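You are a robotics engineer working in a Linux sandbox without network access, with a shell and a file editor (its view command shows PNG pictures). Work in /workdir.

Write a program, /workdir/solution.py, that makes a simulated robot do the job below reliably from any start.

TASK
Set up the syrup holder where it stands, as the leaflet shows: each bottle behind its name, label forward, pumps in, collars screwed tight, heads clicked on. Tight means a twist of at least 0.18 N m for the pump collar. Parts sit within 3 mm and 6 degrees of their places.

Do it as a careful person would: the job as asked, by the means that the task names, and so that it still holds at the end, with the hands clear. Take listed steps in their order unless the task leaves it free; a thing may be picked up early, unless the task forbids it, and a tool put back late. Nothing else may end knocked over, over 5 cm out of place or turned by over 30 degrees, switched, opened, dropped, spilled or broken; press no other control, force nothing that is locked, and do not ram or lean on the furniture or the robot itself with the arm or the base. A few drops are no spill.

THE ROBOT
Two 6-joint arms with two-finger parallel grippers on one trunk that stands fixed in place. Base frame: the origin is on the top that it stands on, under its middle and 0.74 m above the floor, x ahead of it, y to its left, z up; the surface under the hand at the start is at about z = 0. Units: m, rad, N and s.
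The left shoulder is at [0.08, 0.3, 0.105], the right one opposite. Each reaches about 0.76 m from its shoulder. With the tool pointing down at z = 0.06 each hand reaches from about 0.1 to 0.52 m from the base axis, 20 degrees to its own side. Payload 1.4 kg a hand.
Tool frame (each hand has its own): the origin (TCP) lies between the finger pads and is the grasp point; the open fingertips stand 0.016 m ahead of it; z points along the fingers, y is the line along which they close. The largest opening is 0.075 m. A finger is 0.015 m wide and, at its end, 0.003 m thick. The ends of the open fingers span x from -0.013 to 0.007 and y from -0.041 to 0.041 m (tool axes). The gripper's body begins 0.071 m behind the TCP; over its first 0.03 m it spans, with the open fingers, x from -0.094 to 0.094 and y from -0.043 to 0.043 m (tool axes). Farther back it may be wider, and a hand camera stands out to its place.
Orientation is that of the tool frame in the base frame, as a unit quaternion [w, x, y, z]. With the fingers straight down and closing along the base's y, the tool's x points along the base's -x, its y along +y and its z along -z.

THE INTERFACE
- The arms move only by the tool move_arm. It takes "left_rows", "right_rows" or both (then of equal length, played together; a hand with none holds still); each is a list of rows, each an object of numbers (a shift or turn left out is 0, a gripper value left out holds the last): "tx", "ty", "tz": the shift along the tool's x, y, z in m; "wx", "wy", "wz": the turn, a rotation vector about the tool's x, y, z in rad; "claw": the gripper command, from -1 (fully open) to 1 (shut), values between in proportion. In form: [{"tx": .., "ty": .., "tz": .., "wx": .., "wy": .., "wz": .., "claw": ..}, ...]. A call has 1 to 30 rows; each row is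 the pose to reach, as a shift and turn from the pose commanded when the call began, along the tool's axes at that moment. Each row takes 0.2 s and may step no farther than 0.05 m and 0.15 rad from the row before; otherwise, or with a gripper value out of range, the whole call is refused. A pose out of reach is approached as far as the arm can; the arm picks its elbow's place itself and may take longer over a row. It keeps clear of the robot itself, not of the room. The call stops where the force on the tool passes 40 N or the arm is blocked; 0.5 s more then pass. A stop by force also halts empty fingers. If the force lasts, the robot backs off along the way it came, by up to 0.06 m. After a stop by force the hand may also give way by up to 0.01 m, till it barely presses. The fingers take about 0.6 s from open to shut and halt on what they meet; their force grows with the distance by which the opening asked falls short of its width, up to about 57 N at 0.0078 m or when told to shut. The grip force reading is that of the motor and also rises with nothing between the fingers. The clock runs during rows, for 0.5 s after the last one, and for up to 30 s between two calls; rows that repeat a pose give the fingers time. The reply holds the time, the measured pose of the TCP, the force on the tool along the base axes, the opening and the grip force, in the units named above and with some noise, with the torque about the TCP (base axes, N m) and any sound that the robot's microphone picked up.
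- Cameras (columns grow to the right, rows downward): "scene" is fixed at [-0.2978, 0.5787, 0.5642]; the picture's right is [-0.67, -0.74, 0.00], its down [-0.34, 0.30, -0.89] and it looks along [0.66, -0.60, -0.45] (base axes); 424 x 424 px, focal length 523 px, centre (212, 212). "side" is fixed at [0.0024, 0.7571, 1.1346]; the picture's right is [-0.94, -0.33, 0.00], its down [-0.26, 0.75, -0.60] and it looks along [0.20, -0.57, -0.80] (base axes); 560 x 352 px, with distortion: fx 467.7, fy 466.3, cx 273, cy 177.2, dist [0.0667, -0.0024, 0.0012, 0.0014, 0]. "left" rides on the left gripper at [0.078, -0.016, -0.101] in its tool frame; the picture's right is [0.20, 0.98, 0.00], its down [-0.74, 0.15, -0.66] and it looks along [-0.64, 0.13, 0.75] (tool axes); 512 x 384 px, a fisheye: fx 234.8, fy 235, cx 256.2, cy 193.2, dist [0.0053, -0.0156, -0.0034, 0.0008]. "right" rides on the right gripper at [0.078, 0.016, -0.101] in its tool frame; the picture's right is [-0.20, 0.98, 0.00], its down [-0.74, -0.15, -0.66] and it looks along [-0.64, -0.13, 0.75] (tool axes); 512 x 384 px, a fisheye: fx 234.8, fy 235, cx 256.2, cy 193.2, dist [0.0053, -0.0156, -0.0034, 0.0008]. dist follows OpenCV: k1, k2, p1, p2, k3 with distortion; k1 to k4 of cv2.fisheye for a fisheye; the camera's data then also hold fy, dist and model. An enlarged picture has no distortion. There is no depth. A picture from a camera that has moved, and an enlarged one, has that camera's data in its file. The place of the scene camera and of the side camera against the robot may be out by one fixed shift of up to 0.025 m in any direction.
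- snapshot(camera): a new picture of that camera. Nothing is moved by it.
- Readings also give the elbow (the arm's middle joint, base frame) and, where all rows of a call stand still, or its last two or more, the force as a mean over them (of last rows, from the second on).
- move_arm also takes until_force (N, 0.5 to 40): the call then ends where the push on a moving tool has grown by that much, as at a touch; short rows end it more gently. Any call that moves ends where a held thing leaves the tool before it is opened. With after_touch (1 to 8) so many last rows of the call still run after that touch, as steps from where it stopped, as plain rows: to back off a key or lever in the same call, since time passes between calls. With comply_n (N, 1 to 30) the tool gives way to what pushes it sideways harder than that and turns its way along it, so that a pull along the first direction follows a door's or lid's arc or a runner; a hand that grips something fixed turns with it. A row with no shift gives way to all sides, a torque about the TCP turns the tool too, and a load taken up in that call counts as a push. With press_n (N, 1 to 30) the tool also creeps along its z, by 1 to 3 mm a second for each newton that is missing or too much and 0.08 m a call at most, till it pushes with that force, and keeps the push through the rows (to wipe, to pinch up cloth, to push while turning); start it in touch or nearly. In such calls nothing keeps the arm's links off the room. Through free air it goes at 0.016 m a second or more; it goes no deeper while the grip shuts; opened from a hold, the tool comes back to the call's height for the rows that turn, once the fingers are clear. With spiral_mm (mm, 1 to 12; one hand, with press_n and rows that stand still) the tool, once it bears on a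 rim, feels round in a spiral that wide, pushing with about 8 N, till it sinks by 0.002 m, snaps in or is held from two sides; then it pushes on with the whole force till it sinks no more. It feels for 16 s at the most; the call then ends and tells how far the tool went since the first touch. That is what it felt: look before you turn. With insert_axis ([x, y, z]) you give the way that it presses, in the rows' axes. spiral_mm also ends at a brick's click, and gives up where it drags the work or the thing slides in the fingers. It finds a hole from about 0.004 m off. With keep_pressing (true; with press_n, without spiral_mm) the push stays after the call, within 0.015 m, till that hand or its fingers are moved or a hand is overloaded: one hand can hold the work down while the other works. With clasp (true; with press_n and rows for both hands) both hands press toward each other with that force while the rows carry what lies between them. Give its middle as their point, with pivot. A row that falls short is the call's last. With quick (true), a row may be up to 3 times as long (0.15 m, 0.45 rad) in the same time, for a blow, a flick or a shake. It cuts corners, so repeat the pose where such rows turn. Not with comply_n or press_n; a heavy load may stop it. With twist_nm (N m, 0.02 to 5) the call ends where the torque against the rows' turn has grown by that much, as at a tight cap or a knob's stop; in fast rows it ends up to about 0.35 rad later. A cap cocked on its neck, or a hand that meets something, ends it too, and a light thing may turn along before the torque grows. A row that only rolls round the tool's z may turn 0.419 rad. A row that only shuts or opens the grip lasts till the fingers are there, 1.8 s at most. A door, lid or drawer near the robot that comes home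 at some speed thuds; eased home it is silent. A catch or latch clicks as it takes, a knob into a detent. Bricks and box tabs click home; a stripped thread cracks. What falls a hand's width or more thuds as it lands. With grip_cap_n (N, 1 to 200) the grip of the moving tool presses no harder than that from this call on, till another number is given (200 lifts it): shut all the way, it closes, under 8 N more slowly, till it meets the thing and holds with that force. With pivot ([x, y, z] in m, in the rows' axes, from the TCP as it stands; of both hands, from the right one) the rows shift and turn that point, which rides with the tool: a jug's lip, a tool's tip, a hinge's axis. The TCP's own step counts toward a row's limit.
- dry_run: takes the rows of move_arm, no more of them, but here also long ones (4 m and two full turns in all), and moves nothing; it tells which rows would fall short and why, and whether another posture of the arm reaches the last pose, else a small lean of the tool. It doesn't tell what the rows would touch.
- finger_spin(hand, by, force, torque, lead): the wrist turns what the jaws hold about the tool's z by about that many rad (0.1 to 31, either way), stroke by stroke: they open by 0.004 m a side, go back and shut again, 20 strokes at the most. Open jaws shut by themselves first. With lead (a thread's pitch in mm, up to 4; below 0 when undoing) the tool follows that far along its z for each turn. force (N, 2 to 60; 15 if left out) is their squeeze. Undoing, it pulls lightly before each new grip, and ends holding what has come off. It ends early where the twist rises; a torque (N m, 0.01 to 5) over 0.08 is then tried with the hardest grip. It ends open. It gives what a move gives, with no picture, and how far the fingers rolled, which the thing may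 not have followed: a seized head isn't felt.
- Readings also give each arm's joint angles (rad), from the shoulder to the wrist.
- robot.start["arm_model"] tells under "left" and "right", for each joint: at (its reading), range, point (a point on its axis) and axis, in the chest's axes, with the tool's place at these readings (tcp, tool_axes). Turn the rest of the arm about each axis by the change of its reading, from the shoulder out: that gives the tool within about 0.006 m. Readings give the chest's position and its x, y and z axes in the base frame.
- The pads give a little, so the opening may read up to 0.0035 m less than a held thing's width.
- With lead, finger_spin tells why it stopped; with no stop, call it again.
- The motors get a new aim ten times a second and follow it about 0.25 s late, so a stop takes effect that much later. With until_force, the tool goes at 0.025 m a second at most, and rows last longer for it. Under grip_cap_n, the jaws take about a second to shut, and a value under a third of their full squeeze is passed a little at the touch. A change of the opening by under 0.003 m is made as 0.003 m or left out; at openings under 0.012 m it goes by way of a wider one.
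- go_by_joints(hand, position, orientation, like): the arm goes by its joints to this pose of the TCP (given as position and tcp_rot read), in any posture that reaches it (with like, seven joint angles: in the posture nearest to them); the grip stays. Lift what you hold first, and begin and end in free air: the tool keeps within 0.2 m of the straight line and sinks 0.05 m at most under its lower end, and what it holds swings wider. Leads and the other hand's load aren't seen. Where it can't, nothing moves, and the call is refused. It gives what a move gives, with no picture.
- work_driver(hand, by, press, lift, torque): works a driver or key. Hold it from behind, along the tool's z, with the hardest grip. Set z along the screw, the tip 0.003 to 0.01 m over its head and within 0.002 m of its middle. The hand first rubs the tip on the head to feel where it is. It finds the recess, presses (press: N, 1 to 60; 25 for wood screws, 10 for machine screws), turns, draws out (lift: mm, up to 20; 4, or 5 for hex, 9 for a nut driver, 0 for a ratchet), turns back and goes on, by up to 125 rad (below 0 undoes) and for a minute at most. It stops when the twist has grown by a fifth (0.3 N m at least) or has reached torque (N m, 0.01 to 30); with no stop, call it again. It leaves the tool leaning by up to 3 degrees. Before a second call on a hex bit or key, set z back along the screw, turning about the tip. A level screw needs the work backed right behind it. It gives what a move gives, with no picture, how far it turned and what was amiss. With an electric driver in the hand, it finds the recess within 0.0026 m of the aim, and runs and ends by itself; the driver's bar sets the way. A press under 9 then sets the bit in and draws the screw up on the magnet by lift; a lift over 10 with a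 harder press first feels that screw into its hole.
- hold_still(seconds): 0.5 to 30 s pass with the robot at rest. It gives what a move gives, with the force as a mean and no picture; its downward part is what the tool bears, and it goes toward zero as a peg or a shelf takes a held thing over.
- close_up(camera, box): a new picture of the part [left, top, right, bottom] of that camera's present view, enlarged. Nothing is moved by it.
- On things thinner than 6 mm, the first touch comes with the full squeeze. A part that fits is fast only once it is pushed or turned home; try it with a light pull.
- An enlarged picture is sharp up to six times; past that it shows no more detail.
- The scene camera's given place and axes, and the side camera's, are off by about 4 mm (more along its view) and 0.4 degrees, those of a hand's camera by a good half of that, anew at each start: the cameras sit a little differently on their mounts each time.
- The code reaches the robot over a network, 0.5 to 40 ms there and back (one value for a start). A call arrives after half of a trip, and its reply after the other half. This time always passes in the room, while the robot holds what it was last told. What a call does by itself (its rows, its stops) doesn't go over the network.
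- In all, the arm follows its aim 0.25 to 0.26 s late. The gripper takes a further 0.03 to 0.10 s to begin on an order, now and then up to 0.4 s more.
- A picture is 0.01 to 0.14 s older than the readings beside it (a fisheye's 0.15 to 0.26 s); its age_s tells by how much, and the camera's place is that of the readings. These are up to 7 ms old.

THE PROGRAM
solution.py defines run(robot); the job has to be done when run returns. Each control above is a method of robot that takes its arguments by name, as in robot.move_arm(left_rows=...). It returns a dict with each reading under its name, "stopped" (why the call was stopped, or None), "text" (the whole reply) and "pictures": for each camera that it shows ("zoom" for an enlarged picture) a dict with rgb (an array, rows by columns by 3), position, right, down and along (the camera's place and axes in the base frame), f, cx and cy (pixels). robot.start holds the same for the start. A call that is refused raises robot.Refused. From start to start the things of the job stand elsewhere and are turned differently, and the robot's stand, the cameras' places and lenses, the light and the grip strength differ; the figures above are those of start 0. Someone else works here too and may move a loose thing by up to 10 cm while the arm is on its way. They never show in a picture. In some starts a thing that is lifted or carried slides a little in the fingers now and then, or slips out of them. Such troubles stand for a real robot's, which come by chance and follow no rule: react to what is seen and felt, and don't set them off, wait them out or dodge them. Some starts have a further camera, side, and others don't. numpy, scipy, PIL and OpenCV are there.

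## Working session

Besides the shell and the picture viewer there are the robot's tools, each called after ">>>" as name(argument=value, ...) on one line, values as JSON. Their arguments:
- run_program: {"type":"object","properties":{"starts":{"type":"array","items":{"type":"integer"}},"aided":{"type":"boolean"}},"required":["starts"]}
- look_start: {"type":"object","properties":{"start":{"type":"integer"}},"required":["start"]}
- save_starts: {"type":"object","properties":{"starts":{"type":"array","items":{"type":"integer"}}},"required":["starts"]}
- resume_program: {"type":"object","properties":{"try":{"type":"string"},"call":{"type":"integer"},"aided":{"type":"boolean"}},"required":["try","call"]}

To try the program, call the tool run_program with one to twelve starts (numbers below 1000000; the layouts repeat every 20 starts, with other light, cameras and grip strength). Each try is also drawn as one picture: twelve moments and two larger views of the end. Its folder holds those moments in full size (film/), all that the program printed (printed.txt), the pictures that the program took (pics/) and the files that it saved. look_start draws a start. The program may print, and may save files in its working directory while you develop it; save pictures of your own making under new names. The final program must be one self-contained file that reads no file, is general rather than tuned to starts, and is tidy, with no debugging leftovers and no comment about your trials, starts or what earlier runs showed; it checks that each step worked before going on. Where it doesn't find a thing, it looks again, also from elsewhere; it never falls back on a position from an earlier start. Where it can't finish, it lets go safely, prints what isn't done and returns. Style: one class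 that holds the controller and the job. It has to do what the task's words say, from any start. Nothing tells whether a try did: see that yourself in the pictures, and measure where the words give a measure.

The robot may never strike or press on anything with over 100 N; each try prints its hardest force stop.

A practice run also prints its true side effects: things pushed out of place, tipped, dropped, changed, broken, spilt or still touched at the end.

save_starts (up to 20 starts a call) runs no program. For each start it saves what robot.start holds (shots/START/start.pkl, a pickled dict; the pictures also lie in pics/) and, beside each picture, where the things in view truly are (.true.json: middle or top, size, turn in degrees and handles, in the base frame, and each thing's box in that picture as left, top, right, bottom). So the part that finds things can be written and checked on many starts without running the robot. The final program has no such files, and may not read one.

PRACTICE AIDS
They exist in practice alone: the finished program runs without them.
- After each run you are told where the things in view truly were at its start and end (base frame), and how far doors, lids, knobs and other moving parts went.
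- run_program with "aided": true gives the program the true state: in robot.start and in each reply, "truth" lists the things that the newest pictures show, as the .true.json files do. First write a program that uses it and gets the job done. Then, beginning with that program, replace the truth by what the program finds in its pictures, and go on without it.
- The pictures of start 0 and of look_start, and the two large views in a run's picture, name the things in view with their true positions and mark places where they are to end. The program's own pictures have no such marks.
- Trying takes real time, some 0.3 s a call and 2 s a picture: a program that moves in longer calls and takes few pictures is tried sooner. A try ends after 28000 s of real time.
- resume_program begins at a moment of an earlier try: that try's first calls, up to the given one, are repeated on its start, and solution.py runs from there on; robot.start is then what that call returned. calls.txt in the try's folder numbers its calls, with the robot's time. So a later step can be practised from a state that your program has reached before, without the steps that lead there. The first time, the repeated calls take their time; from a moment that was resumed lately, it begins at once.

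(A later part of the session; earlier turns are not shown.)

```bash
cd /workdir/dev; sed -n 520,960p syrup.py
```

```text
    def picture(self, arm, target=None, radius=0.05):
        """A whole picture of a hand's camera, or a close-up of a ball round the target."""
        if target is None:
            taken = self.robot.snapshot(camera=arm.hand)["pictures"][arm.hand]
        else:
            point = carried(inverse(arm.camera.world), target[None])[0]
            half = np.clip(arm.lens.focal[0] * radius / np.linalg.norm(point), 45, 100)
            size = np.array(arm.lens.image.shape[1::-1])
            middle = np.clip(pixels(arm.lens, point), half + 2, size - half - 2)
            box = [int(side) for side in (*(middle - half), *(middle + half))]
            taken = self.robot.close_up(camera=arm.hand, box=box)["pictures"]["zoom"]
        view = Record(arm=arm, pose=arm.camera.world, fisheye=taken["dist"] if target is None else None,
                      focal=np.array([taken["f"], taken.get("fy", taken["f"])]),
                      centre=np.array([taken["cx"], taken["cy"]]) - 0.5,
                      image=cv2.GaussianBlur(np.log(taken["rgb"].astype(np.float32) + 20), (0, 0), 0.6))
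        covered = np.zeros(view.image.shape[:2], np.uint8)
        for thing in (arm.parts[1], *arm.fingers.values()):
            for part in thing.shape.solids:
                points = carried(inverse(view.pose) @ thing.world, part.skin)
                at = pixels(view, points[points[:, 2] > 0.01])
                if len(at):
                    cv2.fillConvexPoly(covered, cv2.convexHull(np.int32(at)), 1)
        view.covered = cv2.dilate(covered, np.ones((7, 7))) > 0
        if target is None:
            arm.lens = view
        return view

    def outline(self, view, things):
        """The edge points of these things that should show in a view: their owners and their data."""
        eye, owners, edges = view.pose[:3, 3], [], []
        for number, thing in enumerate(things):
            own = moved(thing.shape.edges, thing.world)
            visible = showing(own, eye) & framed(view, pixels(view, carried(inverse(view.pose), own[:, 0])))
            owners.append(np.full(visible.sum(), number))
            edges.append(thing.shape.edges[visible])
        owners, edges = np.concatenate(owners), np.concatenate(edges)
        points = carried(np.array([thing.world for thing in things])[owners], edges[:, :1])[:, 0]
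        way = unit(eye - points)
        hidden, dark = np.zeros(len(points), bool), (edges[:, 5] == DARK).all(1)
        for thing in self.things:
            own = owners == (things.index(thing) if thing in things else -1)
            for part in thing.shape.solids:
                if part.opaque and not thing.lost and thing is not view.arm.camera:
                    middle = carried(thing.world, part.middle[None])[0] - eye
                    k = np.nonzero(middle @ middle - (way @ middle) ** 2 < (part.radius + 2 * MM) ** 2)[0]
                    if len(k):  # a dark outline also vanishes before something dark
                        offsets = np.where(dark[k] & (part.tint == DARK), -0.15, np.where(own[k], 0, 4 * MM))
                        local = carried(inverse(thing.world), np.vstack([points[k] + way[k] * offsets[:, None], eye]))
                        hidden[k] |= pierces(part, local[:-1], local[-1:], np.where(own[k], -0.3, 1.5) * MM)
        return owners[~hidden], edges[~hidden]

    def sightings(self, view, things, owners, edges, widest):
        """Finds the edge points in a view: their offsets in pixels, and how these follow the filter's state."""
        to_camera = inverse(view.pose)
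        worlds = np.array([thing.world for thing in things])[owners]
        points = carried(worlds, edges[:, :1])[:, 0]
        at = pixels(view, carried(to_camera, points))
        slope = (pixels(view, carried(to_camera, points[:, None] + 1e-5 * np.eye(3))) - at[:, None]) / 1e-5
        along, outward = np.einsum("nij,naj->ani", worlds[:, :3, :3], edges[:, (1, 4)])
        normal = unit(np.einsum("ni,nij->nj", along, slope))[:, ::-1] * (1, -1)
        gain = np.einsum("nij,nj->ni", slope, normal)
        sign = np.sign(dot(gain, outward))[:, None]
        normal, gain = normal * sign, gain * sign
        moves = np.array([thing.moves - view.arm.camera.moves for thing in things])
        rows = np.einsum("ni,nik->nk", np.hstack([gain, cross(points, gain)]), moves[owners])
        noise = np.hypot(0.4, 0.2 * MM * np.linalg.norm(gain, axis=1))
        window = np.maximum(np.minimum(3 * np.sqrt(dot(rows @ self.cov, rows)), widest), 0) + 3 * noise
        offset, strength = nearest_edges(view, at, normal, edges[:, 5], window)
        weight = np.clip((strength - 0.012) / 0.03, 0, 1) / noise ** 2
        weight *= np.minimum(1, 25 / np.maximum(np.bincount(owners, strength > 0.02), 1))[owners]
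        return Record(owners=owners, rows=rows, offset=offset, weight=weight, noise=noise, window=window, at=at,
                      normal=normal, strength=strength)

    def fit(self, view, things, start=None, widest=25, least=0.0):
        """Corrects the filter by the things' outlines, unless less than the least share of them matches."""
        size = len(self.cov)
        prior = np.pad(self.cov, (0, len(things)))
        prior[size:, size:] = 0.5 ** 2 * np.eye(len(things))  # each outline may show swollen or shrunk
        total = np.pad(np.zeros(size) if start is None else start, (0, len(things)))
        self.shift(total)
        for stage in range(5):
            view.pose = view.arm.camera.world
            if stage % 2 == 0:
                owners, edges = self.outline(view, things)
            if not len(owners):
                break
            seen = self.sightings(view, things, owners, edges, widest * 0.45 ** stage)
            rows = np.hstack([seen.rows, np.eye(len(things))[owners]])
            wanted = seen.offset + seen.rows @ total[:size]
            before, spread = total, prior @ rows.T
            for scale in (0.8, 0.55, 0.4):
                weight = seen.weight / (1 + ((wanted - rows @ total) / (scale * seen.window + seen.noise)) ** 2) ** 2
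                system = np.eye(len(prior)) + spread @ (weight[:, None] * rows)
                total = np.linalg.solve(system, spread @ (weight * wanted))
            self.shift(total - before)
        matched = np.zeros(0, bool)
        if len(owners):
            matched = (seen.strength > 0.02) & (abs(wanted - rows @ total) < 2.5 * seen.noise)
            view.found, view.matched = seen, matched
        for number, thing in enumerate(things):
            thing.seen = np.sum(owners == number)
            thing.match = matched[owners == number].sum() / max(thing.seen, 1)
        good = matched.sum() > least * len(matched)
        if good:
            after = np.linalg.solve(system, prior)[:size, :size]
            self.cov = (after + after.T) / 2
        else:
            self.shift(-total)
        view.pose = view.arm.camera.world
        return good

    def likeness(self, views, edges, poses, reach, points=100):
        """How well a shape's outline fits at each pose, in the views that have it in sight."""
        stride = showing(edges, carried(inverse(poses[0]), views[0].pose[None, :3, 3])[0]).sum() / points
        edges = edges[np.arange(len(edges)) * 0.618 % 1 * stride < 1]
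        total, sight = sum(contrast(view, edges, poses, reach) for view in views)
        return total / (0.6 * sight + 0.4 * len(views))

    def refine(self, views, edges, pose, spread, reach, draws=300):
        """The best pose near a given one. The spread turns unit random numbers into nudges."""
        best, scatter = np.zeros((1, spread.shape[1])), 1.3 * np.eye(spread.shape[1])
        for stage in range(7):
            count = draws * (3 if stage == 0 else 1)
            tried = np.vstack([best, np.resize(best, (count, len(scatter)))
                               + self.random.standard_normal((count, len(scatter))) @ scatter.T])
            scores = self.likeness(views, edges, nudged(pose, tried @ spread.T), max(reach * 0.62 ** stage, 2.5 * MM))
            best = tried[np.argsort(0.004 * dot(tried, tried) - scores)[:draws // 12]]
            scatter = np.linalg.cholesky(0.5 * np.cov(best.T) + 0.1 * scatter @ scatter.T)
        return best[0], scores.max()

    def guess(self, view, things):
        """A step of the filter's state that lays the things' outlines on a view, however unsure the first one is."""
        view.pose, first = view.arm.camera.world, things[0]
        follows = np.linalg.solve(twists(first.world, np.eye(3)), first.moves - view.arm.camera.moves)
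        spread = np.linalg.cholesky(follows @ self.cov @ follows.T + 1e-12 * np.eye(6))
        edges = np.concatenate([moved(thing.shape.edges, inverse(first.world) @ thing.world) for thing in things])
        reach = np.clip(np.linalg.norm(spread[:3]), 4 * MM, 20 * MM)
        best, _ = self.refine([view], edges, first.world, spread, reach, round(40 * reach / MM))
        return self.cov @ follows.T @ np.linalg.solve(spread.T, best)

    def look(self, arm, target=None, radius=0.06):
        """Takes a picture and corrects the filter by all that shows in it."""
        view, other = self.picture(arm, target, radius), self.arms[OTHER[arm.hand]]
        self.fit(view, list(arm.fingers.values()), least=0.4)
        for thing in self.things:
            thing.seen = thing.match = 0
            if thing.parent is self.board and thing.kind != "rack":
                self.loosen(thing, (0.1, 0.1, 0.03, 0.01, 0.01, 0.1))
        known = [thing for thing in self.things if len(thing.shape.edges) and not thing.lost
                 and (thing.kind != "finger" or thing.parent is other and other.held)]
        sure = [thing for thing in known if thing is self.board or self.doubt(thing) < 2.5 * MM]
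        view.good = bool(sure) and self.fit(view, sure, least=0.45)
        standing = [thing for thing in sure if self.standing(thing)]
        if standing and not view.good and target is None:
            self.loosen(arm, (3, 3, 3, 1, 1, 1))
            view.good = self.fit(view, sure, self.guess(view, standing), widest=8, least=0.35)
        for thing in known:
            if thing not in sure:
                view.good |= self.rematch(view, thing)
            elif target is not None and thing.kind in GRIPS and thing.match < 0.65:
                if thing.seen > (40 if self.standing(thing) else 15):
                    self.rematch(view, thing, shifted=True)
            if view.good and thing.parent is self.board and thing.seen > 35 and thing.match < 0.2:
                self.disturbed = True
        view.beside_holder = inverse(self.holder.world) @ view.pose
        if view.good and target is not None:
            self.read_names(view)
            for bottle in self.bottles:
                self.read_label(view, bottle)
        return view

    def doubt(self, thing):
        return np.sqrt(abs(np.diag(self.cov)[thing.at][:3]).max())

    def rematch(self, view, thing, shifted=False):
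        """Searches for a thing near its place, and keeps what is found if that matches better."""
        before = self.cov.copy(), thing.pose, thing.seen, thing.match
        if shifted:
            self.unsettle(thing)
        if len(self.outline(view, [thing])[0]) > 15 and self.fit(
                view, [thing], self.guess(view, [thing]), widest=8, least=max(thing.match + 0.08, 0.45)):
            return True
        self.cov, thing.pose, thing.seen, thing.match = before
        self.update()
        return False

    def standing(self, thing):
        return self.lineage(thing)[-1] is self.board

    def read_names(self, view):
        """Gathers the hue of the print on each of the holder's name plates."""
        eye = carried(inverse(self.holder.world), view.pose[None, :3, 3])[0]
        spots = np.array([[(-36.4 * MM, y + u, z) for u in np.linspace(-0.026, 0.026, 40) for z in (0.019, 0.022)]
                          for y in POCKETS])
        at = pixels(view, carried(inverse(view.pose) @ self.holder.world, spots))
        if framed(view, at).all() and unit(eye - spots[1, 0])[0] < -0.15 and self.holder.match > 0.6:
            self.names += hues(colours(view, at)).mean(1) @ unit(np.array(list(FLAVOURS.values()))).T

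    def read_label(self, view, bottle):
        """Gathers for each face of a bottle whether the top and the bottom of the label's white field show on it."""
        if bottle.lost or bottle.seen < 25 or bottle.match < 0.4 or bottle.shape is LABELLED_BOTTLE:
            return
        spots = MM * np.array([[(-26.4, y, z) for y in range(-16, 17, 2)] for z in (78, 44, 84, 38)])
        for face in range(4):
            ghost = Record(at=None, shape=LABEL, world=bottle.world @ about(Z, face * np.pi / 2))
            if len(self.outline(view, [ghost])[0]) > 0.5 * len(LABEL.edges):
                blue = colours(view, pixels(view, carried(inverse(view.pose) @ ghost.world, spots)))[..., 2]
                bottle.faces[face] += np.median(blue[:2] - blue[2:], axis=1).min().clip(0, 0.3) - 0.05

    def face_labels(self):
        """Turns each bottle's frame to the face on which its label is, or is likeliest to be."""
        for bottle in self.bottles:
            face = np.argmax(bottle.faces)
            bottle.pose, bottle.faces = bottle.pose @ about(Z, face * np.pi / 2), np.roll(bottle.faces, -face)
            bottle.shape = LABELLED_BOTTLE if bottle.faces[0] > 0.12 else BOTTLE
        self.update()

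    def painted(self, view, flavour):
        """A view in which only what has this syrup's colour is light."""
        spots = np.stack(np.meshgrid(np.linspace(-0.14, 0.14, 15), np.linspace(-0.22, 0.22, 21), 0), -1).reshape(-1, 3)
        at = pixels(view, carried(inverse(view.pose) @ self.board.world, spots))
        grey = np.median(hues(colours(view, at))[framed(view, at)], axis=0)
        off = (cv2.GaussianBlur(hues(view.image), (0, 0), 1) - grey - FLAVOURS[flavour]) / (0.05, 0.08)
        return Record(**{**vars(view), "image": np.dstack([np.exp(-dot(off, off)).astype(np.float32)] * 3)})

    def find(self, thing, views):
        """Searches the views for the board, or for a loose thing on or beside it."""
        for view in views:
            view.pose = self.holder.world @ view.beside_holder
        spots = np.stack(np.meshgrid(np.arange(-0.24, 0.24, 0.008), np.arange(-0.34, 0.34, 0.008), 0), -1).reshape(-1, 3)
        edges, coarse_views = thing.shape.edges, views
        if thing is self.board:
            poses, turns, coarse = self.holder.world @ frame(spots[::3] / 1.5), np.arange(-20, 21, 4), edges
        else:
            spots[:, 2] = -BOARD_TOP * (abs(spots[:, :2]) > (0.145, 0.23)).any(1)
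            poses, turns = self.board.world @ frame(spots), np.arange(0, 360, 10)
            others = [other for other in self.obstacles(thing) if other is not self.board]
            poses = poses[gaps(raised(poses, 16 * MM)[:, None, :3, 3], others) > GRIPS[thing.kind].radius - 3 * MM]
            coarse = np.concatenate([part.edges for part in thing.shape.solids[:2]])
        if thing.kind == "bottle":
            coarse_views, coarse[:, 5] = [self.painted(view, thing.name) for view in views], LIGHT
        scores = self.likeness(coarse_views, coarse, poses, 7 * MM, 120 if thing is self.board else 24)
        poses = poses[np.argmax(scores)] @ about(Z, turns * DEG)
        pose = poses[np.argmax(self.likeness(views, edges, poses, 4 * MM))]
        spread = np.diag([4 * MM, 4 * MM, 0, 0, 0, 12 * DEG])[:, (0, 1, 5)]
        pose = nudged(pose, spread @ self.refine(views, edges, pose, spread, 5 * MM, 120)[0])
        thing.lost = scores.max() < 0.1
        if thing is self.board:
            self.shift(self.step_to(self.holder, inverse(pose) @ self.holder.world))
            for part in self.things:
                if part.kind in ("rack", "pump"):
                    part.lost = thing.lost
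        else:
            self.attach(thing, self.board, inverse(self.board.world) @ pose, (0, 0, 0.2, 0.1, 0.1, 0))
            self.unsettle(thing)

    def lose(self, thing):
        """Gives up what was known of where a thing is."""
        self.attach(thing, self.board, inverse(self.board.world) @ thing.world, (0,) * 6)
        thing.lost = True
        if thing.kind == "bottle":
            thing.shape, thing.faces = BOTTLE, np.zeros(4)

    def step_to(self, thing, pose):
        """The likeliest step of the filter's state that gives a thing this pose in its parent's frame."""
        own = self.cov[thing.at, thing.at] + 1e-12 * np.eye(6)
        return self.cov[:, thing.at] @ np.linalg.solve(own, between(thing.pose, pose) * (1, 1, 0, 0, 0, 1))

    # ------------------------------------------------------------ planning

    def obstacles(self, *but):
        return [thing for thing in self.things if not thing.lost and thing not in but
                and (thing.kind == "room" or self.standing(thing))]

    def cloud(self, arm, poses, width, load=None):
        """Points on the hand, the forearm and a load (shape and pose in the tool), for each tool pose."""
        parts = [(part.shape, part.pose) for part in arm.parts[:3]] + ([load] if load else [])
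        parts += [(form, frame(side * width / 2 * Y)) for side, form in FINGERS.items()]
        hand = np.vstack([carried(pose, form.skin) for form, pose in parts])
        return np.hstack([carried(poses, hand), carried(chain(arm.foot, joints_for(arm.foot, poses))[:, 2], FOREARM)])

    def load(self, arm):
        return arm.held and (arm.held.shape, arm.held.pose)

    def room_for(self, arm, poses, width, load=None, but=()):
        """How near the arm comes to anything that stands on the table, at each pose."""
        points = self.cloud(arm, poses, width, load)
        return np.minimum(gaps(points, self.obstacles(*but)), points[..., 2].min(1))

    def apart(self, arm, poses, width, load=None, others=()):
        """How near the arm comes at each pose to the other arm, as it stands or at one of the other poses."""
        other = self.arms[OTHER[arm.hand]]
        tree = cKDTree(self.cloud(other, np.array([other.world, *others]), other.width, self.load(other))[:, ::4].reshape(-1, 3))
        return tree.query(self.cloud(arm, poses, width, load)[:, ::3], distance_upper_bound=0.08)[0].min(1)

    def reaches(self, arm, poses):
        return slack(self.readings_for(arm, poses))

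    def route(self, arm, goal, width):
        """Poses to a goal that keep clear of everything, or None. A held thing stays upright."""
        ends, load = np.array([arm.world, goal]), self.load(arm)

        def room(poses):
            return np.minimum(self.room_for(arm, poses, width, load), self.apart(arm, poses, width, load) - 0.02)

        def yaws(poses):
            turn = poses @ inverse(goal)
            return about(Z, np.arctan2(turn[:, 1, 0] - turn[:, 0, 1], turn[:, 0, 0] + turn[:, 1, 1]))

        def tour(stops, counts):
            leans = rotvec(inverse(yaws(stops)) @ stops @ inverse(goal))
            joints, leans, places = (np.vstack([*map(np.linspace, values, values[1:], counts)])
                                     for values in (joints_for(arm.foot, stops), leans, stops[:, :3, 3]))
            path = chain(arm.foot, joints)[:, -1]
            if load:
                path = yaws(path) @ frame(turn=leans) @ goal
                path[:, :3, 3] = places
            return path

        def margin(path, least):
            """The room that a path keeps; close to its ends it only has to gain on the room there."""
            travel = np.linalg.norm(between(ends[:, None], path) * (1, 1, 1, 0.1, 0.1, 0.1), axis=-1)
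            enough, kept = (end_room[:, None] - 2 * MM + 0.15 * travel).min(0), 0.05
            for k in range(min(4, len(path))):
                if kept > least:
                    found = room(path[k::4])
                    kept = found[found < enough[k::4]].min(initial=kept)
            return kept

        direct, end_room, best = tour(ends, [11]), room(ends), Record(margin=-1, stops=[], path=None)
        for attempt in range(400):
            picks = np.sort(np.clip(self.random.integers(-3, 14, attempt % 2 + 1), 0, 10))
            picks = ([], [0, 10], [0], [10])[attempt] if attempt < 4 else picks
            stops, wander = raised(direct[picks], 0.015 if load else 0.05), float(attempt > 3)
            if attempt > 3 and self.random.random() < 0.5:
                stops[:, 2, 3] = np.maximum(stops[:, 2, 3], self.random.uniform(0.14, 0.26))
            if not load and attempt % 4 > 1:
                stops = stops @ about(Y, -0.3 - wander * self.random.uniform(-0.2, 0.3))
            if attempt > 20 and attempt % 5 > 2 and best.margin > -0.01 and len(best.stops):
                stops, wander = best.stops, 0.3
            wander *= self.random.random()
            stops = nudged(stops, wander * self.random.standard_normal((len(stops), 6)) * (0.07, 0.07, 0.03, 0, 0, 0.5))
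            if slack(joints_for(arm.foot, stops)).min(initial=1) < 0.1:
                continue
            corners = np.array([arm.world, *stops, goal])
            path = tour(corners, np.int32(abs(np.diff(joints_for(arm.foot, corners), axis=0)).max(1) / 0.04 + 3))[1:]
            if self.reaches(arm, path).min() > min(0.02, self.reaches(arm, ends).min() - 0.01):
                best = max(best, Record(margin=margin(path, best.margin), stops=stops, path=path), key=lambda way: way.margin)
            if best.margin > max(0.02 - 0.07 * MM * attempt, 6 * MM):
                return best.path
        return None

    def grasps(self, thing, roll=0.0):
        """The tool's poses in a thing's frame, by azimuth and tilt."""
        grip = GRIPS[thing.kind]
        return leaning(grip.height * Z, AZIMUTHS[:, None], grip.tilts * DEG, roll) @ inverse(PINCH)

    def opening(self, thing):
        return 2 * GRIPS[thing.kind].radius + 16 * MM

    def merits(self, arm, thing, pose, roughly=False, roll=0.0):
        """How well each grasp can take a thing from this pose or leave it there; below zero it cannot."""
        tools = pose @ self.grasps(thing, roll)
        stages = np.array([tools, backed(tools, STANDOFF / 2), backed(tools, STANDOFF), raised(tools, GRIPS[thing.kind].lift)])
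        merit = np.minimum(self.reaches(arm, stages).min(0) - 0.07, 0.25) * 4
        if thing.kind == "head":
            merit[abs(np.sin(AZIMUTHS)) > 0.55] = -1
        for stage in [] if roughly else stages:
            room = self.room_for(arm, stage[merit > 0], self.opening(thing), but=(thing, self.board))
            merit[merit > 0] = np.minimum(merit[merit > 0], (room - 2 * MM) / (8 * MM))
        handy = 0.02 * np.cos(AZIMUTHS[:, None] + rotvec(pose)[2] + SIDE[arm.hand] * 0.7) - 0.02
        return merit * (1 - 0.0006 * (GRIPS[thing.kind].tilts - GRIPS[thing.kind].tilt) ** 2) + handy

    def holds(self, arm, thing):
        """The merits and poses of the grasps that take a thing up. In a corner, a light thing is taken askew."""
        rolls = (0.0,) if thing.kind in ("bottle", "pump") else (0.0, -15 * DEG, 15 * DEG)
        merits = np.array([self.merits(arm, thing, thing.world, roll=roll) * (0.2 if roll else 1) for roll in rolls])
        grasps = np.array([self.grasps(thing, roll) for roll in rolls])
        return merits.max(0), np.choose(merits.argmax(0)[..., None, None], grasps)

    def plans(self, thing, goal):
        """Ways to bring a thing to a goal in one grasp, the best first."""
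        plans = []
        for arm in self.arms.values():
            (here, grasps), there = self.holds(arm, thing), self.merits(arm, thing, goal)
            stretch = sum(np.linalg.norm((pose - arm.foot)[:2, 3]) for pose in (thing.world, goal))
            for index in zip(*np.nonzero(here > 0)):
                turn = 0 if GRIPS[thing.kind].turn else np.argmax(there[:, index[1]]) - index[0]
                pair = here[index], there[index[0] + turn, index[1]]
                if min(pair) > 0:
                    merit = min(pair) * (1 + 0.1 * max(pair)) * (1 - 0.2 * self.troubles * self.random.random())
                    plans.append(Record(merit=merit - stretch, arm=arm, thing=thing, grasp=grasps[index],
                                        goal=goal @ about(Z, turn * AZIMUTHS[1])))
        return sorted(plans, key=lambda plan: -plan.merit)

    def stopover(self, thing, goal):
        """A free place on the board where a thing can be set down, turned so that it can go on to its goal."""
        level = frame(turn=rotvec(inverse(self.board.world) @ goal) * Z)
        spots = [thing.pose[:3, 3] * (1, 1, 0)] + [(x, y, 0) for x in np.arange(-0.11, 0.12, 0.022)
                                                   for y in np.arange(-0.19, 0.2, 0.027)]
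        poses = (self.board.world @ frame(spots) @ level)[:, None] @ about(Z, AZIMUTHS)
        room = gaps(carried(poses.reshape(-1, 4, 4), thing.shape.skin[::5]), self.obstacles(thing, self.board))
        room = room.reshape(poses.shape[:2])
        ends = list(zip(*[(self.holds(arm, thing)[0], self.merits(arm, thing, goal)) for arm in self.arms.values()]))
        apart = abs((np.arange(36)[:, None] - np.arange(36) + 18) % 36 - 18)

        def worth(k, roughly):
            middle = np.array([self.merits(arm, thing, poses[k, 0], roughly) for arm in self.arms.values()])
            first, second = ([np.minimum(end, np.roll(middle, -turn, 1)).max() for turn in range(36)] for end in ends)
            onward = (np.array(second) * (np.array(second) > 0) - (np.array(second) <= 0) * 9 - 0.3 * apart).max(1)
            value = np.minimum(np.minimum(first, onward), (room[k] - 8 * MM) / (15 * MM)) - 0.01 * apart[0]
            value -= 0.5 * np.linalg.norm(poses[k, 0, :3, 3] - thing.world[:3, 3])
            return np.where((np.array(first) > 0) & (room[k] > 10 * MM), value, -99)

        free = sorted(np.nonzero(room.max(1) > 10 * MM)[0], key=lambda k: -worth(k, True).max())[:8]
        values = np.array([worth(k, False) for k in free])
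        return [poses[free[k], values[k].argmax()] for k in np.argsort(-values.max(1)) if values[k].max() > -99]

    def screened(self, arm, poses, spot, busy):
        """At which poses the hand's own fingers, the other hand or some thing hide a spot from the hand's camera."""
        other = self.arms[OTHER[arm.hand]]
        screens = [(thing.shape, thing.world) for thing in self.obstacles(self.board)
                   if thing.kind in (*GRIPS, "holder") and gaps(spot[None, None], [thing])[0] > 0.025]
        screens += [(part.shape, busy @ part.pose) for part in other.parts]
        screens += [(form, poses @ frame(side * WIDEST / 2 * Y)) for side, form in FINGERS.items()]
        eyes = (poses @ arm.camera.pose)[:, :3, 3]
        lines, hidden = np.stack([spot + 0.03 * unit(eyes - spot), eyes], 1), np.zeros(len(poses), bool)
        for form, pose in screens:
            starts, ends = np.swapaxes(carried(inverse(pose), lines), 0, 1)
            for part in form.solids:
                hidden |= pierces(part, starts, ends, np.full(len(poses), 9 * MM))
        return hidden

    def watch(self, arm, spots, busy):
        """Takes the idle hand to where it sees some spots past its fingertips, clear of the other hand's poses."""
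        x, y, z, azimuth, tilt = self.random.uniform((0.12, 0, 0.17, -2.0, 0.3), (0.46, 0.45, 0.28, 0.3, 1.0), (5000, 5)).T
        poses = np.array([arm.world, *leaning(np.c_[x, SIDE[arm.hand] * y, z], SIDE[arm.hand] * azimuth, tilt)])
        eyes, ahead = np.swapaxes(carried(poses, np.array([arm.camera.pose[:3, 3], 0.05 * Z])), 0, 1)
        lines, other_eye = spots[0] - eyes, (busy[-1] @ self.arms[OTHER[arm.hand]].camera.pose)[:3, 3]
        cost = (np.linalg.norm(lines, axis=1) + 0.15 * (unit(lines) @ unit(spots[0] - other_eye)) ** 2
                + 0.2 * np.linalg.norm(unit(lines) - unit(ahead - eyes), axis=1) ** 2)
```

```bash
cd /workdir/dev; sed -n 960,1453p syrup.py
```

```text
                + 0.2 * np.linalg.norm(unit(lines) - unit(ahead - eyes), axis=1) ** 2)
        cost[0] -= 0.04
        usable = self.reaches(arm, poses) > 0.08
        poses, cost = poses[usable], cost[usable]
        cost += sum(0.2 * self.screened(arm, poses, spot, busy[-1]) for spot in spots)
        for few in np.array_split(poses[np.argsort(cost)], 70):
            few = few[self.apart(arm, few, WIDEST, others=busy) > 0.06]
            for pose in few[self.room_for(arm, few, WIDEST) > 0.025] if len(few) else []:
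                if np.array_equal(pose, arm.world) and arm.width > WIDEST - 5 * MM:
                    return
                path = self.route(arm, pose, WIDEST)
                if path is not None:
                    return self.travel(arm, path, WIDEST)
        raise RuntimeError(f"there is no room for the {arm.hand} hand to stand by")

    # ------------------------------------------------------------ moving

    def readings_for(self, arm, poses, play=None):
        """The joint angles to be read when the tool truly is at these poses."""
        at_foot, at_tool, rest = arm.error[24:].reshape(3, 6)
        joints = joints_for(nudged(arm.foot, at_foot), nudged(poses, -rest) @ inverse(frame(at_tool[:3], at_tool[3:])))
        read = joints
        for _ in range(2):
            terms = self.joint_terms(arm, read, arm.play if play is None else play)
            read = joints - (terms * arm.error[:24].reshape(4, 6)).sum(-2)
        return read

    def move(self, arm, poses, claw=None, speed=0.15, **options):
        """Takes the tool through the poses in straight stretches, starting and ending gently."""
        poses = np.array([arm.world, *poses])
        steps = between(poses[:-1], poses[1:])
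        lengths = np.maximum(np.linalg.norm(steps[:, :3], axis=1) / (0.2 * speed),
                             np.linalg.norm(steps[:, 3:], axis=1) / min(0.12, speed)) + 1e-6
        marks = np.r_[0, np.cumsum(lengths)]
        count = int(np.ceil(marks[-1])) + (marks[-1] > 0.3)
        progress = np.cumsum(np.minimum(1, np.minimum(np.arange(count) + 1, count - np.arange(count)) / 2))
        progress *= marks[-1] / progress[-1]
        stretch = np.clip(np.searchsorted(marks, progress) - 1, 0, len(steps) - 1)
        path = nudged(poses[stretch], steps[stretch] * ((progress - marks[stretch]) / lengths[stretch])[:, None])
        plays = [arm.play]
        for change in np.diff([arm.joints, *self.readings_for(arm, path)], axis=0):
            plays.append(np.clip(plays[-1] + change / (0.3 * DEG), -1, 1))
        plays = np.array(plays)
        joints = self.readings_for(arm, path, plays[1:]) + JOINT_LAG * (plays[1:] - plays[0])
        if slack(joints).min() < -0.06:
            raise RuntimeError(f"the {arm.hand} hand cannot reach so far")
        arm.play, arm.aim = plays[-1], arm.joints
        return self.send(arm, joints, claw, **options)

    def send(self, arm, joints, claw=None, **options):
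        """Plays rows that lead through these joint angles; tells whether they ran to their end."""
        origin, *aims = chain(arm.foot, np.vstack([arm.aim, joints, joints[-1]]))[:, -1]
        arm.aim = joints[-1]
        for first in range(0, len(aims), 30):
            local = inverse(origin) @ aims[first:first + 30]
            rows = [dict(zip(("tx", "ty", "tz", "wx", "wy", "wz"), map(float, row)), **self.claw(claw))
                    for row in np.hstack([local[:, :3, 3], rotvec(local)])]
            self.note(self.robot.move_arm(**{arm.hand + "_rows": rows}, **options))
            if self.reply["stopped"]:
                arm.aim = arm.joints
                return False
            origin = origin @ local[-1]
        return True

    def press(self, arm, force):
        """Pushes straight down with this force: each soft joint is aimed as far on as it gives way."""
        heights = (chain(arm.foot, arm.joints + 1e-4 * np.eye(7, 6))[:, -1] @ PINCH)[:, 2, 3]
        levers = (heights[6] - heights[:6]) / 1e-4
        self.send(arm, np.linspace(arm.aim, arm.joints + force * levers / JOINT_STIFFNESS, 9)[1:])

    def claw(self, width):
        return {} if width is None else {"claw": float(np.clip(1 - 2 * width / WIDEST, -1, 1))}

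    def travel(self, arm, poses, claw=None, speed=0.15):
        """A move that is to meet nothing."""
        if not self.move(arm, poses, claw, speed):
            raise RuntimeError(f"the {arm.hand} hand was stopped: {self.reply['stopped']}")

    def withdraw(self, arm):
        """Gets a hand free by the straight way: upward with a held thing, else back from what it is round."""
        poses = raised(arm.world, np.arange(16) * 0.01) if arm.held else backed(arm.world, np.arange(6) * 0.01)
        poses = poses[:np.argmin([True, *(self.reaches(arm, poses[1:]) > 0), False])]
        free = np.argmax(np.minimum(self.room_for(arm, poses, arm.width, self.load(arm)), 12 * MM))
        if free:
            self.move(arm, [poses[free]], speed=0.06)

    def go(self, arm, goal, claw=None):
        """Goes to a pose by a free way; the other hand makes way where it is needed."""
        other, width = self.arms[OTHER[arm.hand]], claw or arm.width
        if self.room_for(arm, arm.world[None], arm.width, self.load(arm))[0] < 3 * MM:
            self.withdraw(arm)
        crowded = self.apart(arm, goal[None], width, self.load(arm))[0] < 0.045
        path = None if crowded else self.route(arm, goal, width)
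        if path is None:
            self.watch(other, [goal[:3, 3]], nudged(arm.world, np.outer((0.3, 0.6, 1), between(arm.world, goal))))
            path = self.route(arm, goal, width)
        if path is None:
            raise RuntimeError(f"the {arm.hand} hand found no free way")
        self.travel(arm, path, claw)

    def grip(self, arm, width, **options):
        """Opens or shuts the fingers where they are."""
        self.note(self.robot.move_arm(**{arm.hand + "_rows": [self.claw(width)] * 4}, **options))

    def middle(self, thing, pose=None):
        skin = thing.shape.skin
        return carried(thing.world if pose is None else pose, (skin.min(0) + skin.max(0))[None] / 2)[0]

    def inspect(self, arm, thing):
        """Looks at a thing closely; tells whether it is where it is thought to be."""
        self.look(arm, self.middle(thing), 0.55 * np.ptp(thing.shape.skin, axis=0).max() + 0.02)
        return thing.seen > 12 and thing.match > 0.4

    def approach(self, arm, thing, grasp, back, tolerance):
        """Brings the open fingers toward a thing, looking and correcting until they are lined up."""
        for tries in range(7):
            self.move(arm, [backed(frame(thing.world[:3, 3]) @ grasp, back)], speed=0.05)
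            if not self.inspect(arm, thing):
                raise RuntimeError(f"the {thing.name} is not where it was")
            off = between(arm.world, backed(frame(thing.world[:3, 3]) @ grasp, back))
            if np.linalg.norm(off * (1, 1, 0.6, 0.03, 0.03, 0.03)) < tolerance * (1 + 0.15 * tries):
                return
        raise RuntimeError(f"the fingers do not get round the {thing.name}")

    def take(self, plan):
        """Shuts the fingers on a thing, with the other hand watching where it is to go."""
        arm, thing, grip = plan.arm, plan.thing, GRIPS[plan.thing.kind]
        grasp = inverse(frame(thing.world[:3, 3])) @ thing.world @ plan.grasp
        ends = np.array([thing.world, plan.goal]) @ plan.grasp
        self.go(arm, backed(ends[0], STANDOFF), self.opening(thing))
        spots = plan.goal[:3, 3] - 8 * MM * Z, self.middle(thing, plan.goal) + grip.lift / 2 * Z
        self.watch(self.arms[OTHER[arm.hand]], spots, [*raised(ends, grip.lift), *ends])
        self.look(arm)
        if thing.parent is self.board:
            self.loosen(thing, (1, 1, 0, 0, 0, grip.turn / 4))
        if not self.inspect(arm, thing) or self.disturbed and not self.troubles:
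            raise RuntimeError("something has been moved")
        self.approach(arm, thing, grasp, 15 * MM, 4 * MM)
        self.approach(arm, thing, grasp, 0, 2 * MM)
        self.grip(arm, 0)
        if not self.gripping(arm, thing):
            raise RuntimeError(f"the fingers missed the {thing.name}")
        pinch = inverse(arm.world) @ thing.world @ frame(grip.height * Z)
        pinch = nudged(pinch, np.r_[-pinch[1, 3] * Y, cross(Y, pinch[:3, 2]) * pinch[1, 2]])  # the pads square it up
        arm.held, arm.shelf = thing, Record(parent=thing.parent, pose=thing.pose)
        self.attach(thing, arm, pinch @ frame(-grip.height * Z), (1, 0.3, 1, 1.5, 1.5, 1.5))

    def gripping(self, arm, thing):
        return abs(arm.width - 2 * GRIPS[thing.kind].radius + 1.5 * MM) < 4 * MM

    def pick(self, plan):
        arm, grip = plan.arm, GRIPS[plan.thing.kind]
        self.take(plan)
        arm.load = grip.mass
        self.move(arm, [raised(arm.world, grip.lift + 0.01 * grip.mass)], speed=0.06)
        self.check_hold(arm)

    def check_hold(self, arm):
        """Sees how the held thing sits in the fingers now."""
        thing = arm.held
        self.loosen(thing, (0.7, 0.2, 0.7, 0.5, 2, 0.5))
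        if arm.width < EMPTY:
            raise RuntimeError(f"the {thing.name} slipped out")
        if not self.inspect(arm, thing) and thing.seen > 12:
            self.loosen(thing, (5, 1, 5, 6, 15, 6))
            if not self.inspect(arm, thing):
                raise RuntimeError(f"the {thing.name} sits askew in the fingers")

    def holding_at(self, arm, pose):
        """The tool's pose that has the held thing at this pose."""
        return pose @ inverse(arm.held.pose)

    def sight(self, arm, goal, lead=0.0):
        """How far the point of the held thing's axis that leads is from its goal, as both cameras see it."""
        thing = arm.held
        if arm.width < EMPTY:
            raise RuntimeError(f"the {thing.name} slipped out")
        self.loosen(thing, (0.2, 0.1, 0.2, 0.1, 0.4, 0.2))
        for eye in (arm, self.arms[OTHER[arm.hand]]):
            self.look(eye, self.middle(thing), 0.5 * np.ptp(thing.shape.skin, axis=0).max() + 0.03)
        return carried(inverse(goal()) @ thing.world, lead * Z[None])[0] - lead * Z

    def lower(self, arm, goal, height, lead, tolerance):
        """Brings the held thing to a height over its goal and lines it up; tells whether that worked."""
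        for tries in range(7):
            self.move(arm, [self.holding_at(arm, raised(goal(), height))], speed=0.04)
            off = self.sight(arm, goal, lead)
            if off[2] > height + 9 * MM:
                self.press(arm, 0)
                return False
            if np.hypot(*off[:2]) < tolerance * (1 + 0.15 * tries):
                return True
        return False

    def bring(self, arm, goal, stages):
        """Carries the held thing over its goal and lets it down by stages; tells whether it got to the last."""
        self.go(arm, self.holding_at(arm, raised(goal(), GRIPS[arm.held.kind].lift)))
        self.look(arm)
        self.check_hold(arm)
        return all(self.lower(arm, goal, *stage) for stage in MM * np.array(stages))

    def spiral(self, arm, goal, radii, depth, speed):
        """Leads the held thing three times round its goal, aimed this much below it."""
        ring = about(Z, np.linspace(0, 6 * np.pi, len(radii)))[:, :3, 0] * radii[:, None]
        self.move(arm, self.holding_at(arm, goal() @ frame(ring - depth * Z)), speed=speed)

    def deliver(self, arm, goal, stages=None):
        """Lets the held thing down until it rests at its goal, wriggling it in if it catches."""
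        thing, depth = arm.held, 2 * MM + 0.008 * arm.load
        for _ in range(3):
            if self.bring(arm, goal, stages or GRIPS[thing.kind].stages):
                for radii in (np.zeros(1), 2.5 * MM * np.sin(np.linspace(0, np.pi, 28))):
                    self.spiral(arm, goal, radii, depth, 0.01 if radii.any() else 0.03)
                    if self.sight(arm, goal)[2] < 4 * MM:
                        return
                    self.press(arm, 0)
        raise RuntimeError(f"the {thing.name} does not go into its place")

    def release(self, arm, parent, pose):
        """Lets go of the held thing, which is at this pose in a parent's frame, and backs off."""
        thing = arm.held
        self.grip(arm, self.opening(thing))
        arm.held, arm.load = None, 0.0
        self.attach(thing, parent, pose, GRIPS[thing.kind].play)
        self.move(arm, [backed(arm.world, STANDOFF)], speed=0.06)
        return thing

    def confirm(self, arm, thing):
        """Checks that a thing sits where it was put; if not, it counts as loose."""
        if not any(self.inspect(eye, thing) for eye in (arm, self.arms[OTHER[arm.hand]])):
            self.attach(thing, self.board, inverse(self.board.world) @ thing.world, (4, 4, 5, 6, 6, 0))
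            if not self.inspect(arm, thing):
                self.lose(thing)
            raise RuntimeError(f"the {thing.name} does not sit where it was put")

    def set_down(self, arm):
        """Leaves the held thing where it came from, or at the stop on its way."""
        shelf = arm.shelf
        self.deliver(arm, lambda: shelf.parent.world @ shelf.pose, None if arm.held.kind == "pump" else [(12, 0, 5)])
        off = between(shelf.pose, inverse(shelf.parent.world) @ arm.held.world) * (1, 1, 0, 0, 0, 1)
        self.confirm(arm, self.release(arm, shelf.parent, nudged(shelf.pose, off * (shelf.parent is self.board))))

    # ------------------------------------------------------------ the job

    def near(self, arm, viewpoint):
        """A free pose near a viewpoint; after a trouble, a somewhat different one each time."""
        strays = self.random.uniform((-0.04, -0.02, 0, -15, -4), (0.03, 0.08, 0.05, 15, 8), (40, 5))
        x, y, z, azimuth, tilt = (viewpoint + strays * np.linspace(0.5 * (self.troubles > 0), 1, 40)[:, None]).T
        poses = leaning(np.c_[x, SIDE[arm.hand] * y, z], SIDE[arm.hand] * azimuth * DEG, tilt * DEG)
        return poses[np.argmax(np.minimum(self.room_for(arm, poses, WIDEST), 0.025) - (self.reaches(arm, poses) < 0.03))]

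    def rise(self):
        """Lifts both hands out from between whatever stands near them."""
        for arm in self.arms.values():
            x, y, _ = arm.world[:3, 3]
            self.move(arm, [leaning((x - 0.005, y, 0.155), 0, 8 * DEG), leaning((x - 0.03, y, 0.2), 0, 22 * DEG),
                            self.near(arm, VIEWPOINTS[0])])

    def survey(self):
        """Looks over the table from several places, finds what is lost, and then looks at it closely."""
        views, matches = [], []
        loose = [thing for thing in self.things if thing.parent is self.board and thing.kind != "rack"]
        for arm in self.arms.values():
            for number in (0, 1, 2, 0):
                self.go(arm, self.near(arm, VIEWPOINTS[number]), WIDEST)
                views.append(self.look(arm))
                matches.append([thing.match if thing.seen > 12 else -1 for thing in loose])
        for thing, match in zip(loose, np.max(matches, axis=0)):
            if 0 <= match < 0.45 and thing is self.holder:
                self.loosen(thing, (40, 40, 0, 0, 0, 8))
            elif 0 <= match < 0.45:
                self.lose(thing)
        views = [view for view in views if view.good]
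        if not views:
            raise RuntimeError("the holder is not to be seen")
        for thing in (self.board, *self.collars, *self.bottles, *self.heads):
            if thing.lost:
                self.find(thing, views)
        for arm in self.arms.values():
            for number in (1, 2, 0):
                self.go(arm, self.near(arm, VIEWPOINTS[number]))
                self.look(arm)
                self.look(arm, self.holder.world[:3, 3], 0.13)
                self.look(arm, np.mean([bottle.world[:3, 3] for bottle in self.bottles], 0) + 0.06 * Z, 0.13)
        self.disturbed = False

    def fetch(self, things, seat):
        """Picks up the handiest of these things for a seat, first setting it down turned as often as needed.

        Returns the arm, and the seat turned to suit the grasp.
        """
        for _ in range(7):
            self.face_labels()
            loose = [thing for thing in things if thing.parent in (self.board, self.rack) and not thing.lost]
            direct = [plan for thing in loose if thing.shape is not BOTTLE for plan in self.plans(thing, seat())]
            if direct:
                plan = max(direct, key=lambda plan: plan.merit)
                spin = inverse(seat()) @ plan.goal
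                self.pick(plan)
                return plan.arm, lambda: seat() @ spin
            plan = next((plan for thing in loose if thing.kind != "pump" for stop in self.stopover(thing, seat())
                         for plan in self.plans(thing, stop)), None)
            if plan is None:
                break
            self.pick(plan)
            plan.arm.shelf = Record(parent=self.board, pose=inverse(self.board.world) @ plan.goal)
            self.set_down(plan.arm)
        raise RuntimeError(f"no {things[0].name} can be taken to its place")

    def put(self, things, parent, pose):
        """Puts one of these things at a pose in a parent's frame, and returns it."""
        arm, seat = self.fetch(things, lambda: parent.world @ pose)
        self.deliver(arm, seat)
        thing = self.release(arm, parent, pose)
        self.confirm(arm, thing)
        return thing

    def put_bottle(self, place):
        self.put([place.bottle], self.holder, frame((0, place.y, POCKET_FLOOR)))

    def put_pump(self, place):
        place.pump = self.put(self.pumps, place.bottle, frame(BOTTLE_TOP * Z))

    def put_collar(self, place):
        self.unsettle(place.pump)
        place.collar = self.put(self.collars, place.bottle, frame((COLLAR_SEAT + THREAD_LENGTH) * Z))

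    def sweep(self, collar):
        """The arm and the tool poses, relative to a collar's foot, of the best stroke for screwing it on."""
        strokes, azimuths = [], np.arange(180, -181, -10) * DEG
        for arm, tilt in itertools.product(self.arms.values(), (12, 16, 20, 26)):
            grasps = leaning(10.5 * MM * Z, azimuths, tilt * DEG) @ inverse(PINCH)
            tools = frame(collar.world[:3, 3]) @ grasps
            room = self.room_for(arm, tools, COLLAR_OPENING, but=(collar, collar.parent))
            free = (self.reaches(arm, tools) > 0.15) & (room > 6 * MM)
            for first in np.nonzero(free & (self.reaches(arm, backed(tools, STANDOFF)) > 0.05))[0]:
                count = np.argmin([*free[first:first + 14], False])
                worth = count - tilt / 8 + 2 * self.reaches(arm, tools[first:first + count]).min()
                worth *= 1 - 0.15 * self.troubles * self.random.random()
                strokes.append(Record(worth=worth, arm=arm, grasps=grasps[first:first + count]))
        if not strokes:
            raise RuntimeError("no hand can turn the collar")
        return max(strokes, key=lambda stroke: stroke.worth)

    def screw(self, arm, collar, angle, sink, speed):
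        """Turns the gripped collar clockwise and follows it down; tells whether the twist stayed low."""
        centre, shares = frame(collar.world[:3, 3]), np.linspace(0, 1, int(angle / 0.17) + 2)[1:]
        poses = raised(centre @ about(Z, -angle * shares) @ inverse(centre) @ arm.world, -sink * np.sqrt(shares))
        return angle < 5 * DEG or self.move(arm, poses, speed=speed, twist_nm=TIGHT)

    def stroke(self, arm, place, angle):
        """Grips a collar, turns it and lets go; returns how far it went, and whether it twice stood the twist."""
        collar = place.collar
        self.grip(arm, 0)
        if not self.gripping(arm, collar):
            raise RuntimeError("the fingers missed the collar")
        start, quick = arm.world, np.clip(THREAD_TURN - 30 * DEG - place.turned, 0, angle)
        firm = not (self.screw(arm, collar, quick, 4 * MM, 0.12) and self.screw(arm, collar, angle - quick, 1 * MM, 0.04)
                    or self.screw(arm, collar, 10 * DEG, 0, 0.03))
        turned = -rotvec(arm.world @ inverse(start))[2]
        place.turned += turned
        self.grip(arm, COLLAR_OPENING)
        height = COLLAR_SEAT + THREAD_LENGTH * max(0, 1 - place.turned / THREAD_TURN)
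        self.attach(collar, place.bottle, frame(height * Z), GRIPS["collar"].play)
        self.unsettle(place.bottle)
        return turned, firm

    def tighten(self, place):
        collar = place.collar
        sweep = self.sweep(collar)
        arm, grasps = sweep.arm, sweep.grasps
        self.go(arm, backed(frame(collar.world[:3, 3]) @ grasps[0], STANDOFF), COLLAR_OPENING)
        self.watch(self.arms[OTHER[arm.hand]], [collar.world[:3, 3]], frame(collar.world[:3, 3]) @ grasps[::-3])
        self.inspect(arm, collar)
        self.approach(arm, collar, grasps[0], 15 * MM, 4 * MM)
        for _ in range(4 + 90 // len(grasps)):
            self.approach(arm, collar, grasps[0], 0, 2.5 * MM)
            turned, firm = self.stroke(arm, place, (len(grasps) - 1) * 10 * DEG)
            self.move(arm, frame(collar.world[:3, 3]) @ grasps[:max(1, round(turned / (10 * DEG)))][::-1])
            down = self.inspect(arm, collar) and collar.pose[2, 3] < COLLAR_SEAT + 3 * MM
            if firm and down and place.turned > 0.85 * THREAD_TURN:
                return self.withdraw(arm)
        raise RuntimeError(f"the collar of the {place.bottle.name} does not come tight")

    def stem(self, place):
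        """Where a head meets the top of a pump's stem, with its spout forward."""
        turn = rotvec(self.holder.world) + rotvec(place.bottle.pose) / 2
        return frame(carried(place.pump.world, STEM_TOP * Z[None])[0], turn * Z)

    def click(self, arm, place, seat):
        """Feels for the stem with the held head and pushes it home; tells whether it clicked."""
        self.spiral(arm, seat, np.linspace(0, 1.6 * MM, 28), 4 * MM, 0.004)
        for force in (6, 19, 25, 31):
            self.press(arm, force)
            heard = "snap" in self.reply["text"]
            self.loosen(place.bottle, (0.2, 0.2, 0, 0.6, 0.6, 0))
            depth = -self.sight(arm, seat)[2]
            home = heard or depth > HEAD_DEPTH - 1.5 * MM
            if home or depth < 1.6 * MM:
                break
        self.press(arm, 0)
        return home

    def put_head(self, place):
        arm, seat = self.fetch(self.heads, lambda: self.stem(place))
        stages = GRIPS["head"].stages
        for tries in range(9):
            for thing in (place.bottle, place.pump, place.collar):
                self.unsettle(thing)
            ready = self.lower(arm, seat, *MM * np.array(stages[0])) if tries % 3 else self.bring(arm, seat, stages)
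            if ready and self.click(arm, place, seat):
                turn = rotvec(inverse(place.pump.world) @ arm.held.world) * Z
                place.head = self.release(arm, place.pump, frame((STEM_TOP - HEAD_DEPTH) * Z, turn))
                self.unsettle(place.bottle)
                self.inspect(arm, place.head)
                return
        raise RuntimeError(f"the head does not click onto the pump of the {place.bottle.name}")

    def free_hands(self):
        """Gets both hands out of where they are, and sets down what they hold."""
        for arm in self.arms.values():
            if arm.held and arm.width < EMPTY:
                thing, arm.held, arm.load = arm.held, None, 0.0
                self.lose(thing)
            if not arm.held and arm.width > EMPTY and self.reply[arm.hand + "_grip_force"] > 10:
                self.grip(arm, arm.width + 14 * MM)
            self.withdraw(arm)
        for arm in self.arms.values():
            if arm.held:
                self.set_down(arm)

    def attempt(self, step, *places):
        """Tries a step a few times, after a trouble with free hands and a new look round; tells whether it worked."""
        for _ in range(4):
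            try:
                if self.troubles or self.disturbed:
                    self.free_hands()
                    self.survey()
                step(*places)
                self.troubles = 0
                return True
            except (RuntimeError, ValueError, self.robot.Refused) as trouble:
                print(f"Trouble: {trouble}.")
                self.troubles = min(self.troubles + 1, 3)
        return False

    def begin(self):
        """Finds everything, and which bottle belongs behind which name."""
        if not self.troubles:
            self.rise()
            self.survey()
        if not self.names.any() or self.troubles < 3 and any(thing.lost for thing in self.things):
            raise RuntimeError("not everything has been found")
        order = max(itertools.permutations(range(3)), key=lambda order: self.names[range(3), order].sum())
        for place, number in zip(self.places, order):
            place.bottle = self.bottles[number]

    def finish(self):
        """Looks at the parts once more, and takes both hands away."""
        for arm in self.arms.values():
            self.go(arm, self.near(arm, VIEWPOINTS[0]), WIDEST)
            self.look(arm)
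        for place in self.places:
            for thing in (place.bottle, place.collar, place.head):
                if thing and not any(self.inspect(arm, thing) for arm in self.arms.values()):
                    print(f"Not confirmed by the last look: the {thing.kind} at the {place.bottle.name}'s place.")
        for arm in self.arms.values():
            self.go(arm, self.near(arm, REST))

    def let_go(self):
        """The last resort: lowers what is still held until it touches, and opens."""
        for arm in self.arms.values():
            if arm.held:
                self.move(arm, [raised(arm.world, -arm.held.world[2, 3])], speed=0.03, until_force=10)
                self.release(arm, self.board, inverse(self.board.world) @ arm.held.world)

    def work(self):
        """Does the steps in their order. A bottle at which one fails is left, and the others are finished."""
        steps = (self.put_bottle, self.put_pump, self.put_collar, self.tighten, self.put_head)
        names = ("bottle behind its name", "pump in", "collar on", "collar tight", "head clicked on")
        if self.attempt(self.begin):
            for numbers, way in (((0,), -1), ((1,), 1), ((2, 3), -1), ((4,), 1)):
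                for place, number in itertools.product(self.places[::way], numbers):
                    if place.done == number and self.attempt(steps[number], place):
                        place.done += 1
        for place, side in zip(self.places, ("left", "middle", "right")):
            if names[place.done:]:
                print(f"Not done at the holder's {side} place: {', '.join(names[place.done:])}.")
        if not self.attempt(self.finish):
            self.let_go()


def run(robot):
    SyrupStation(robot).work()
```

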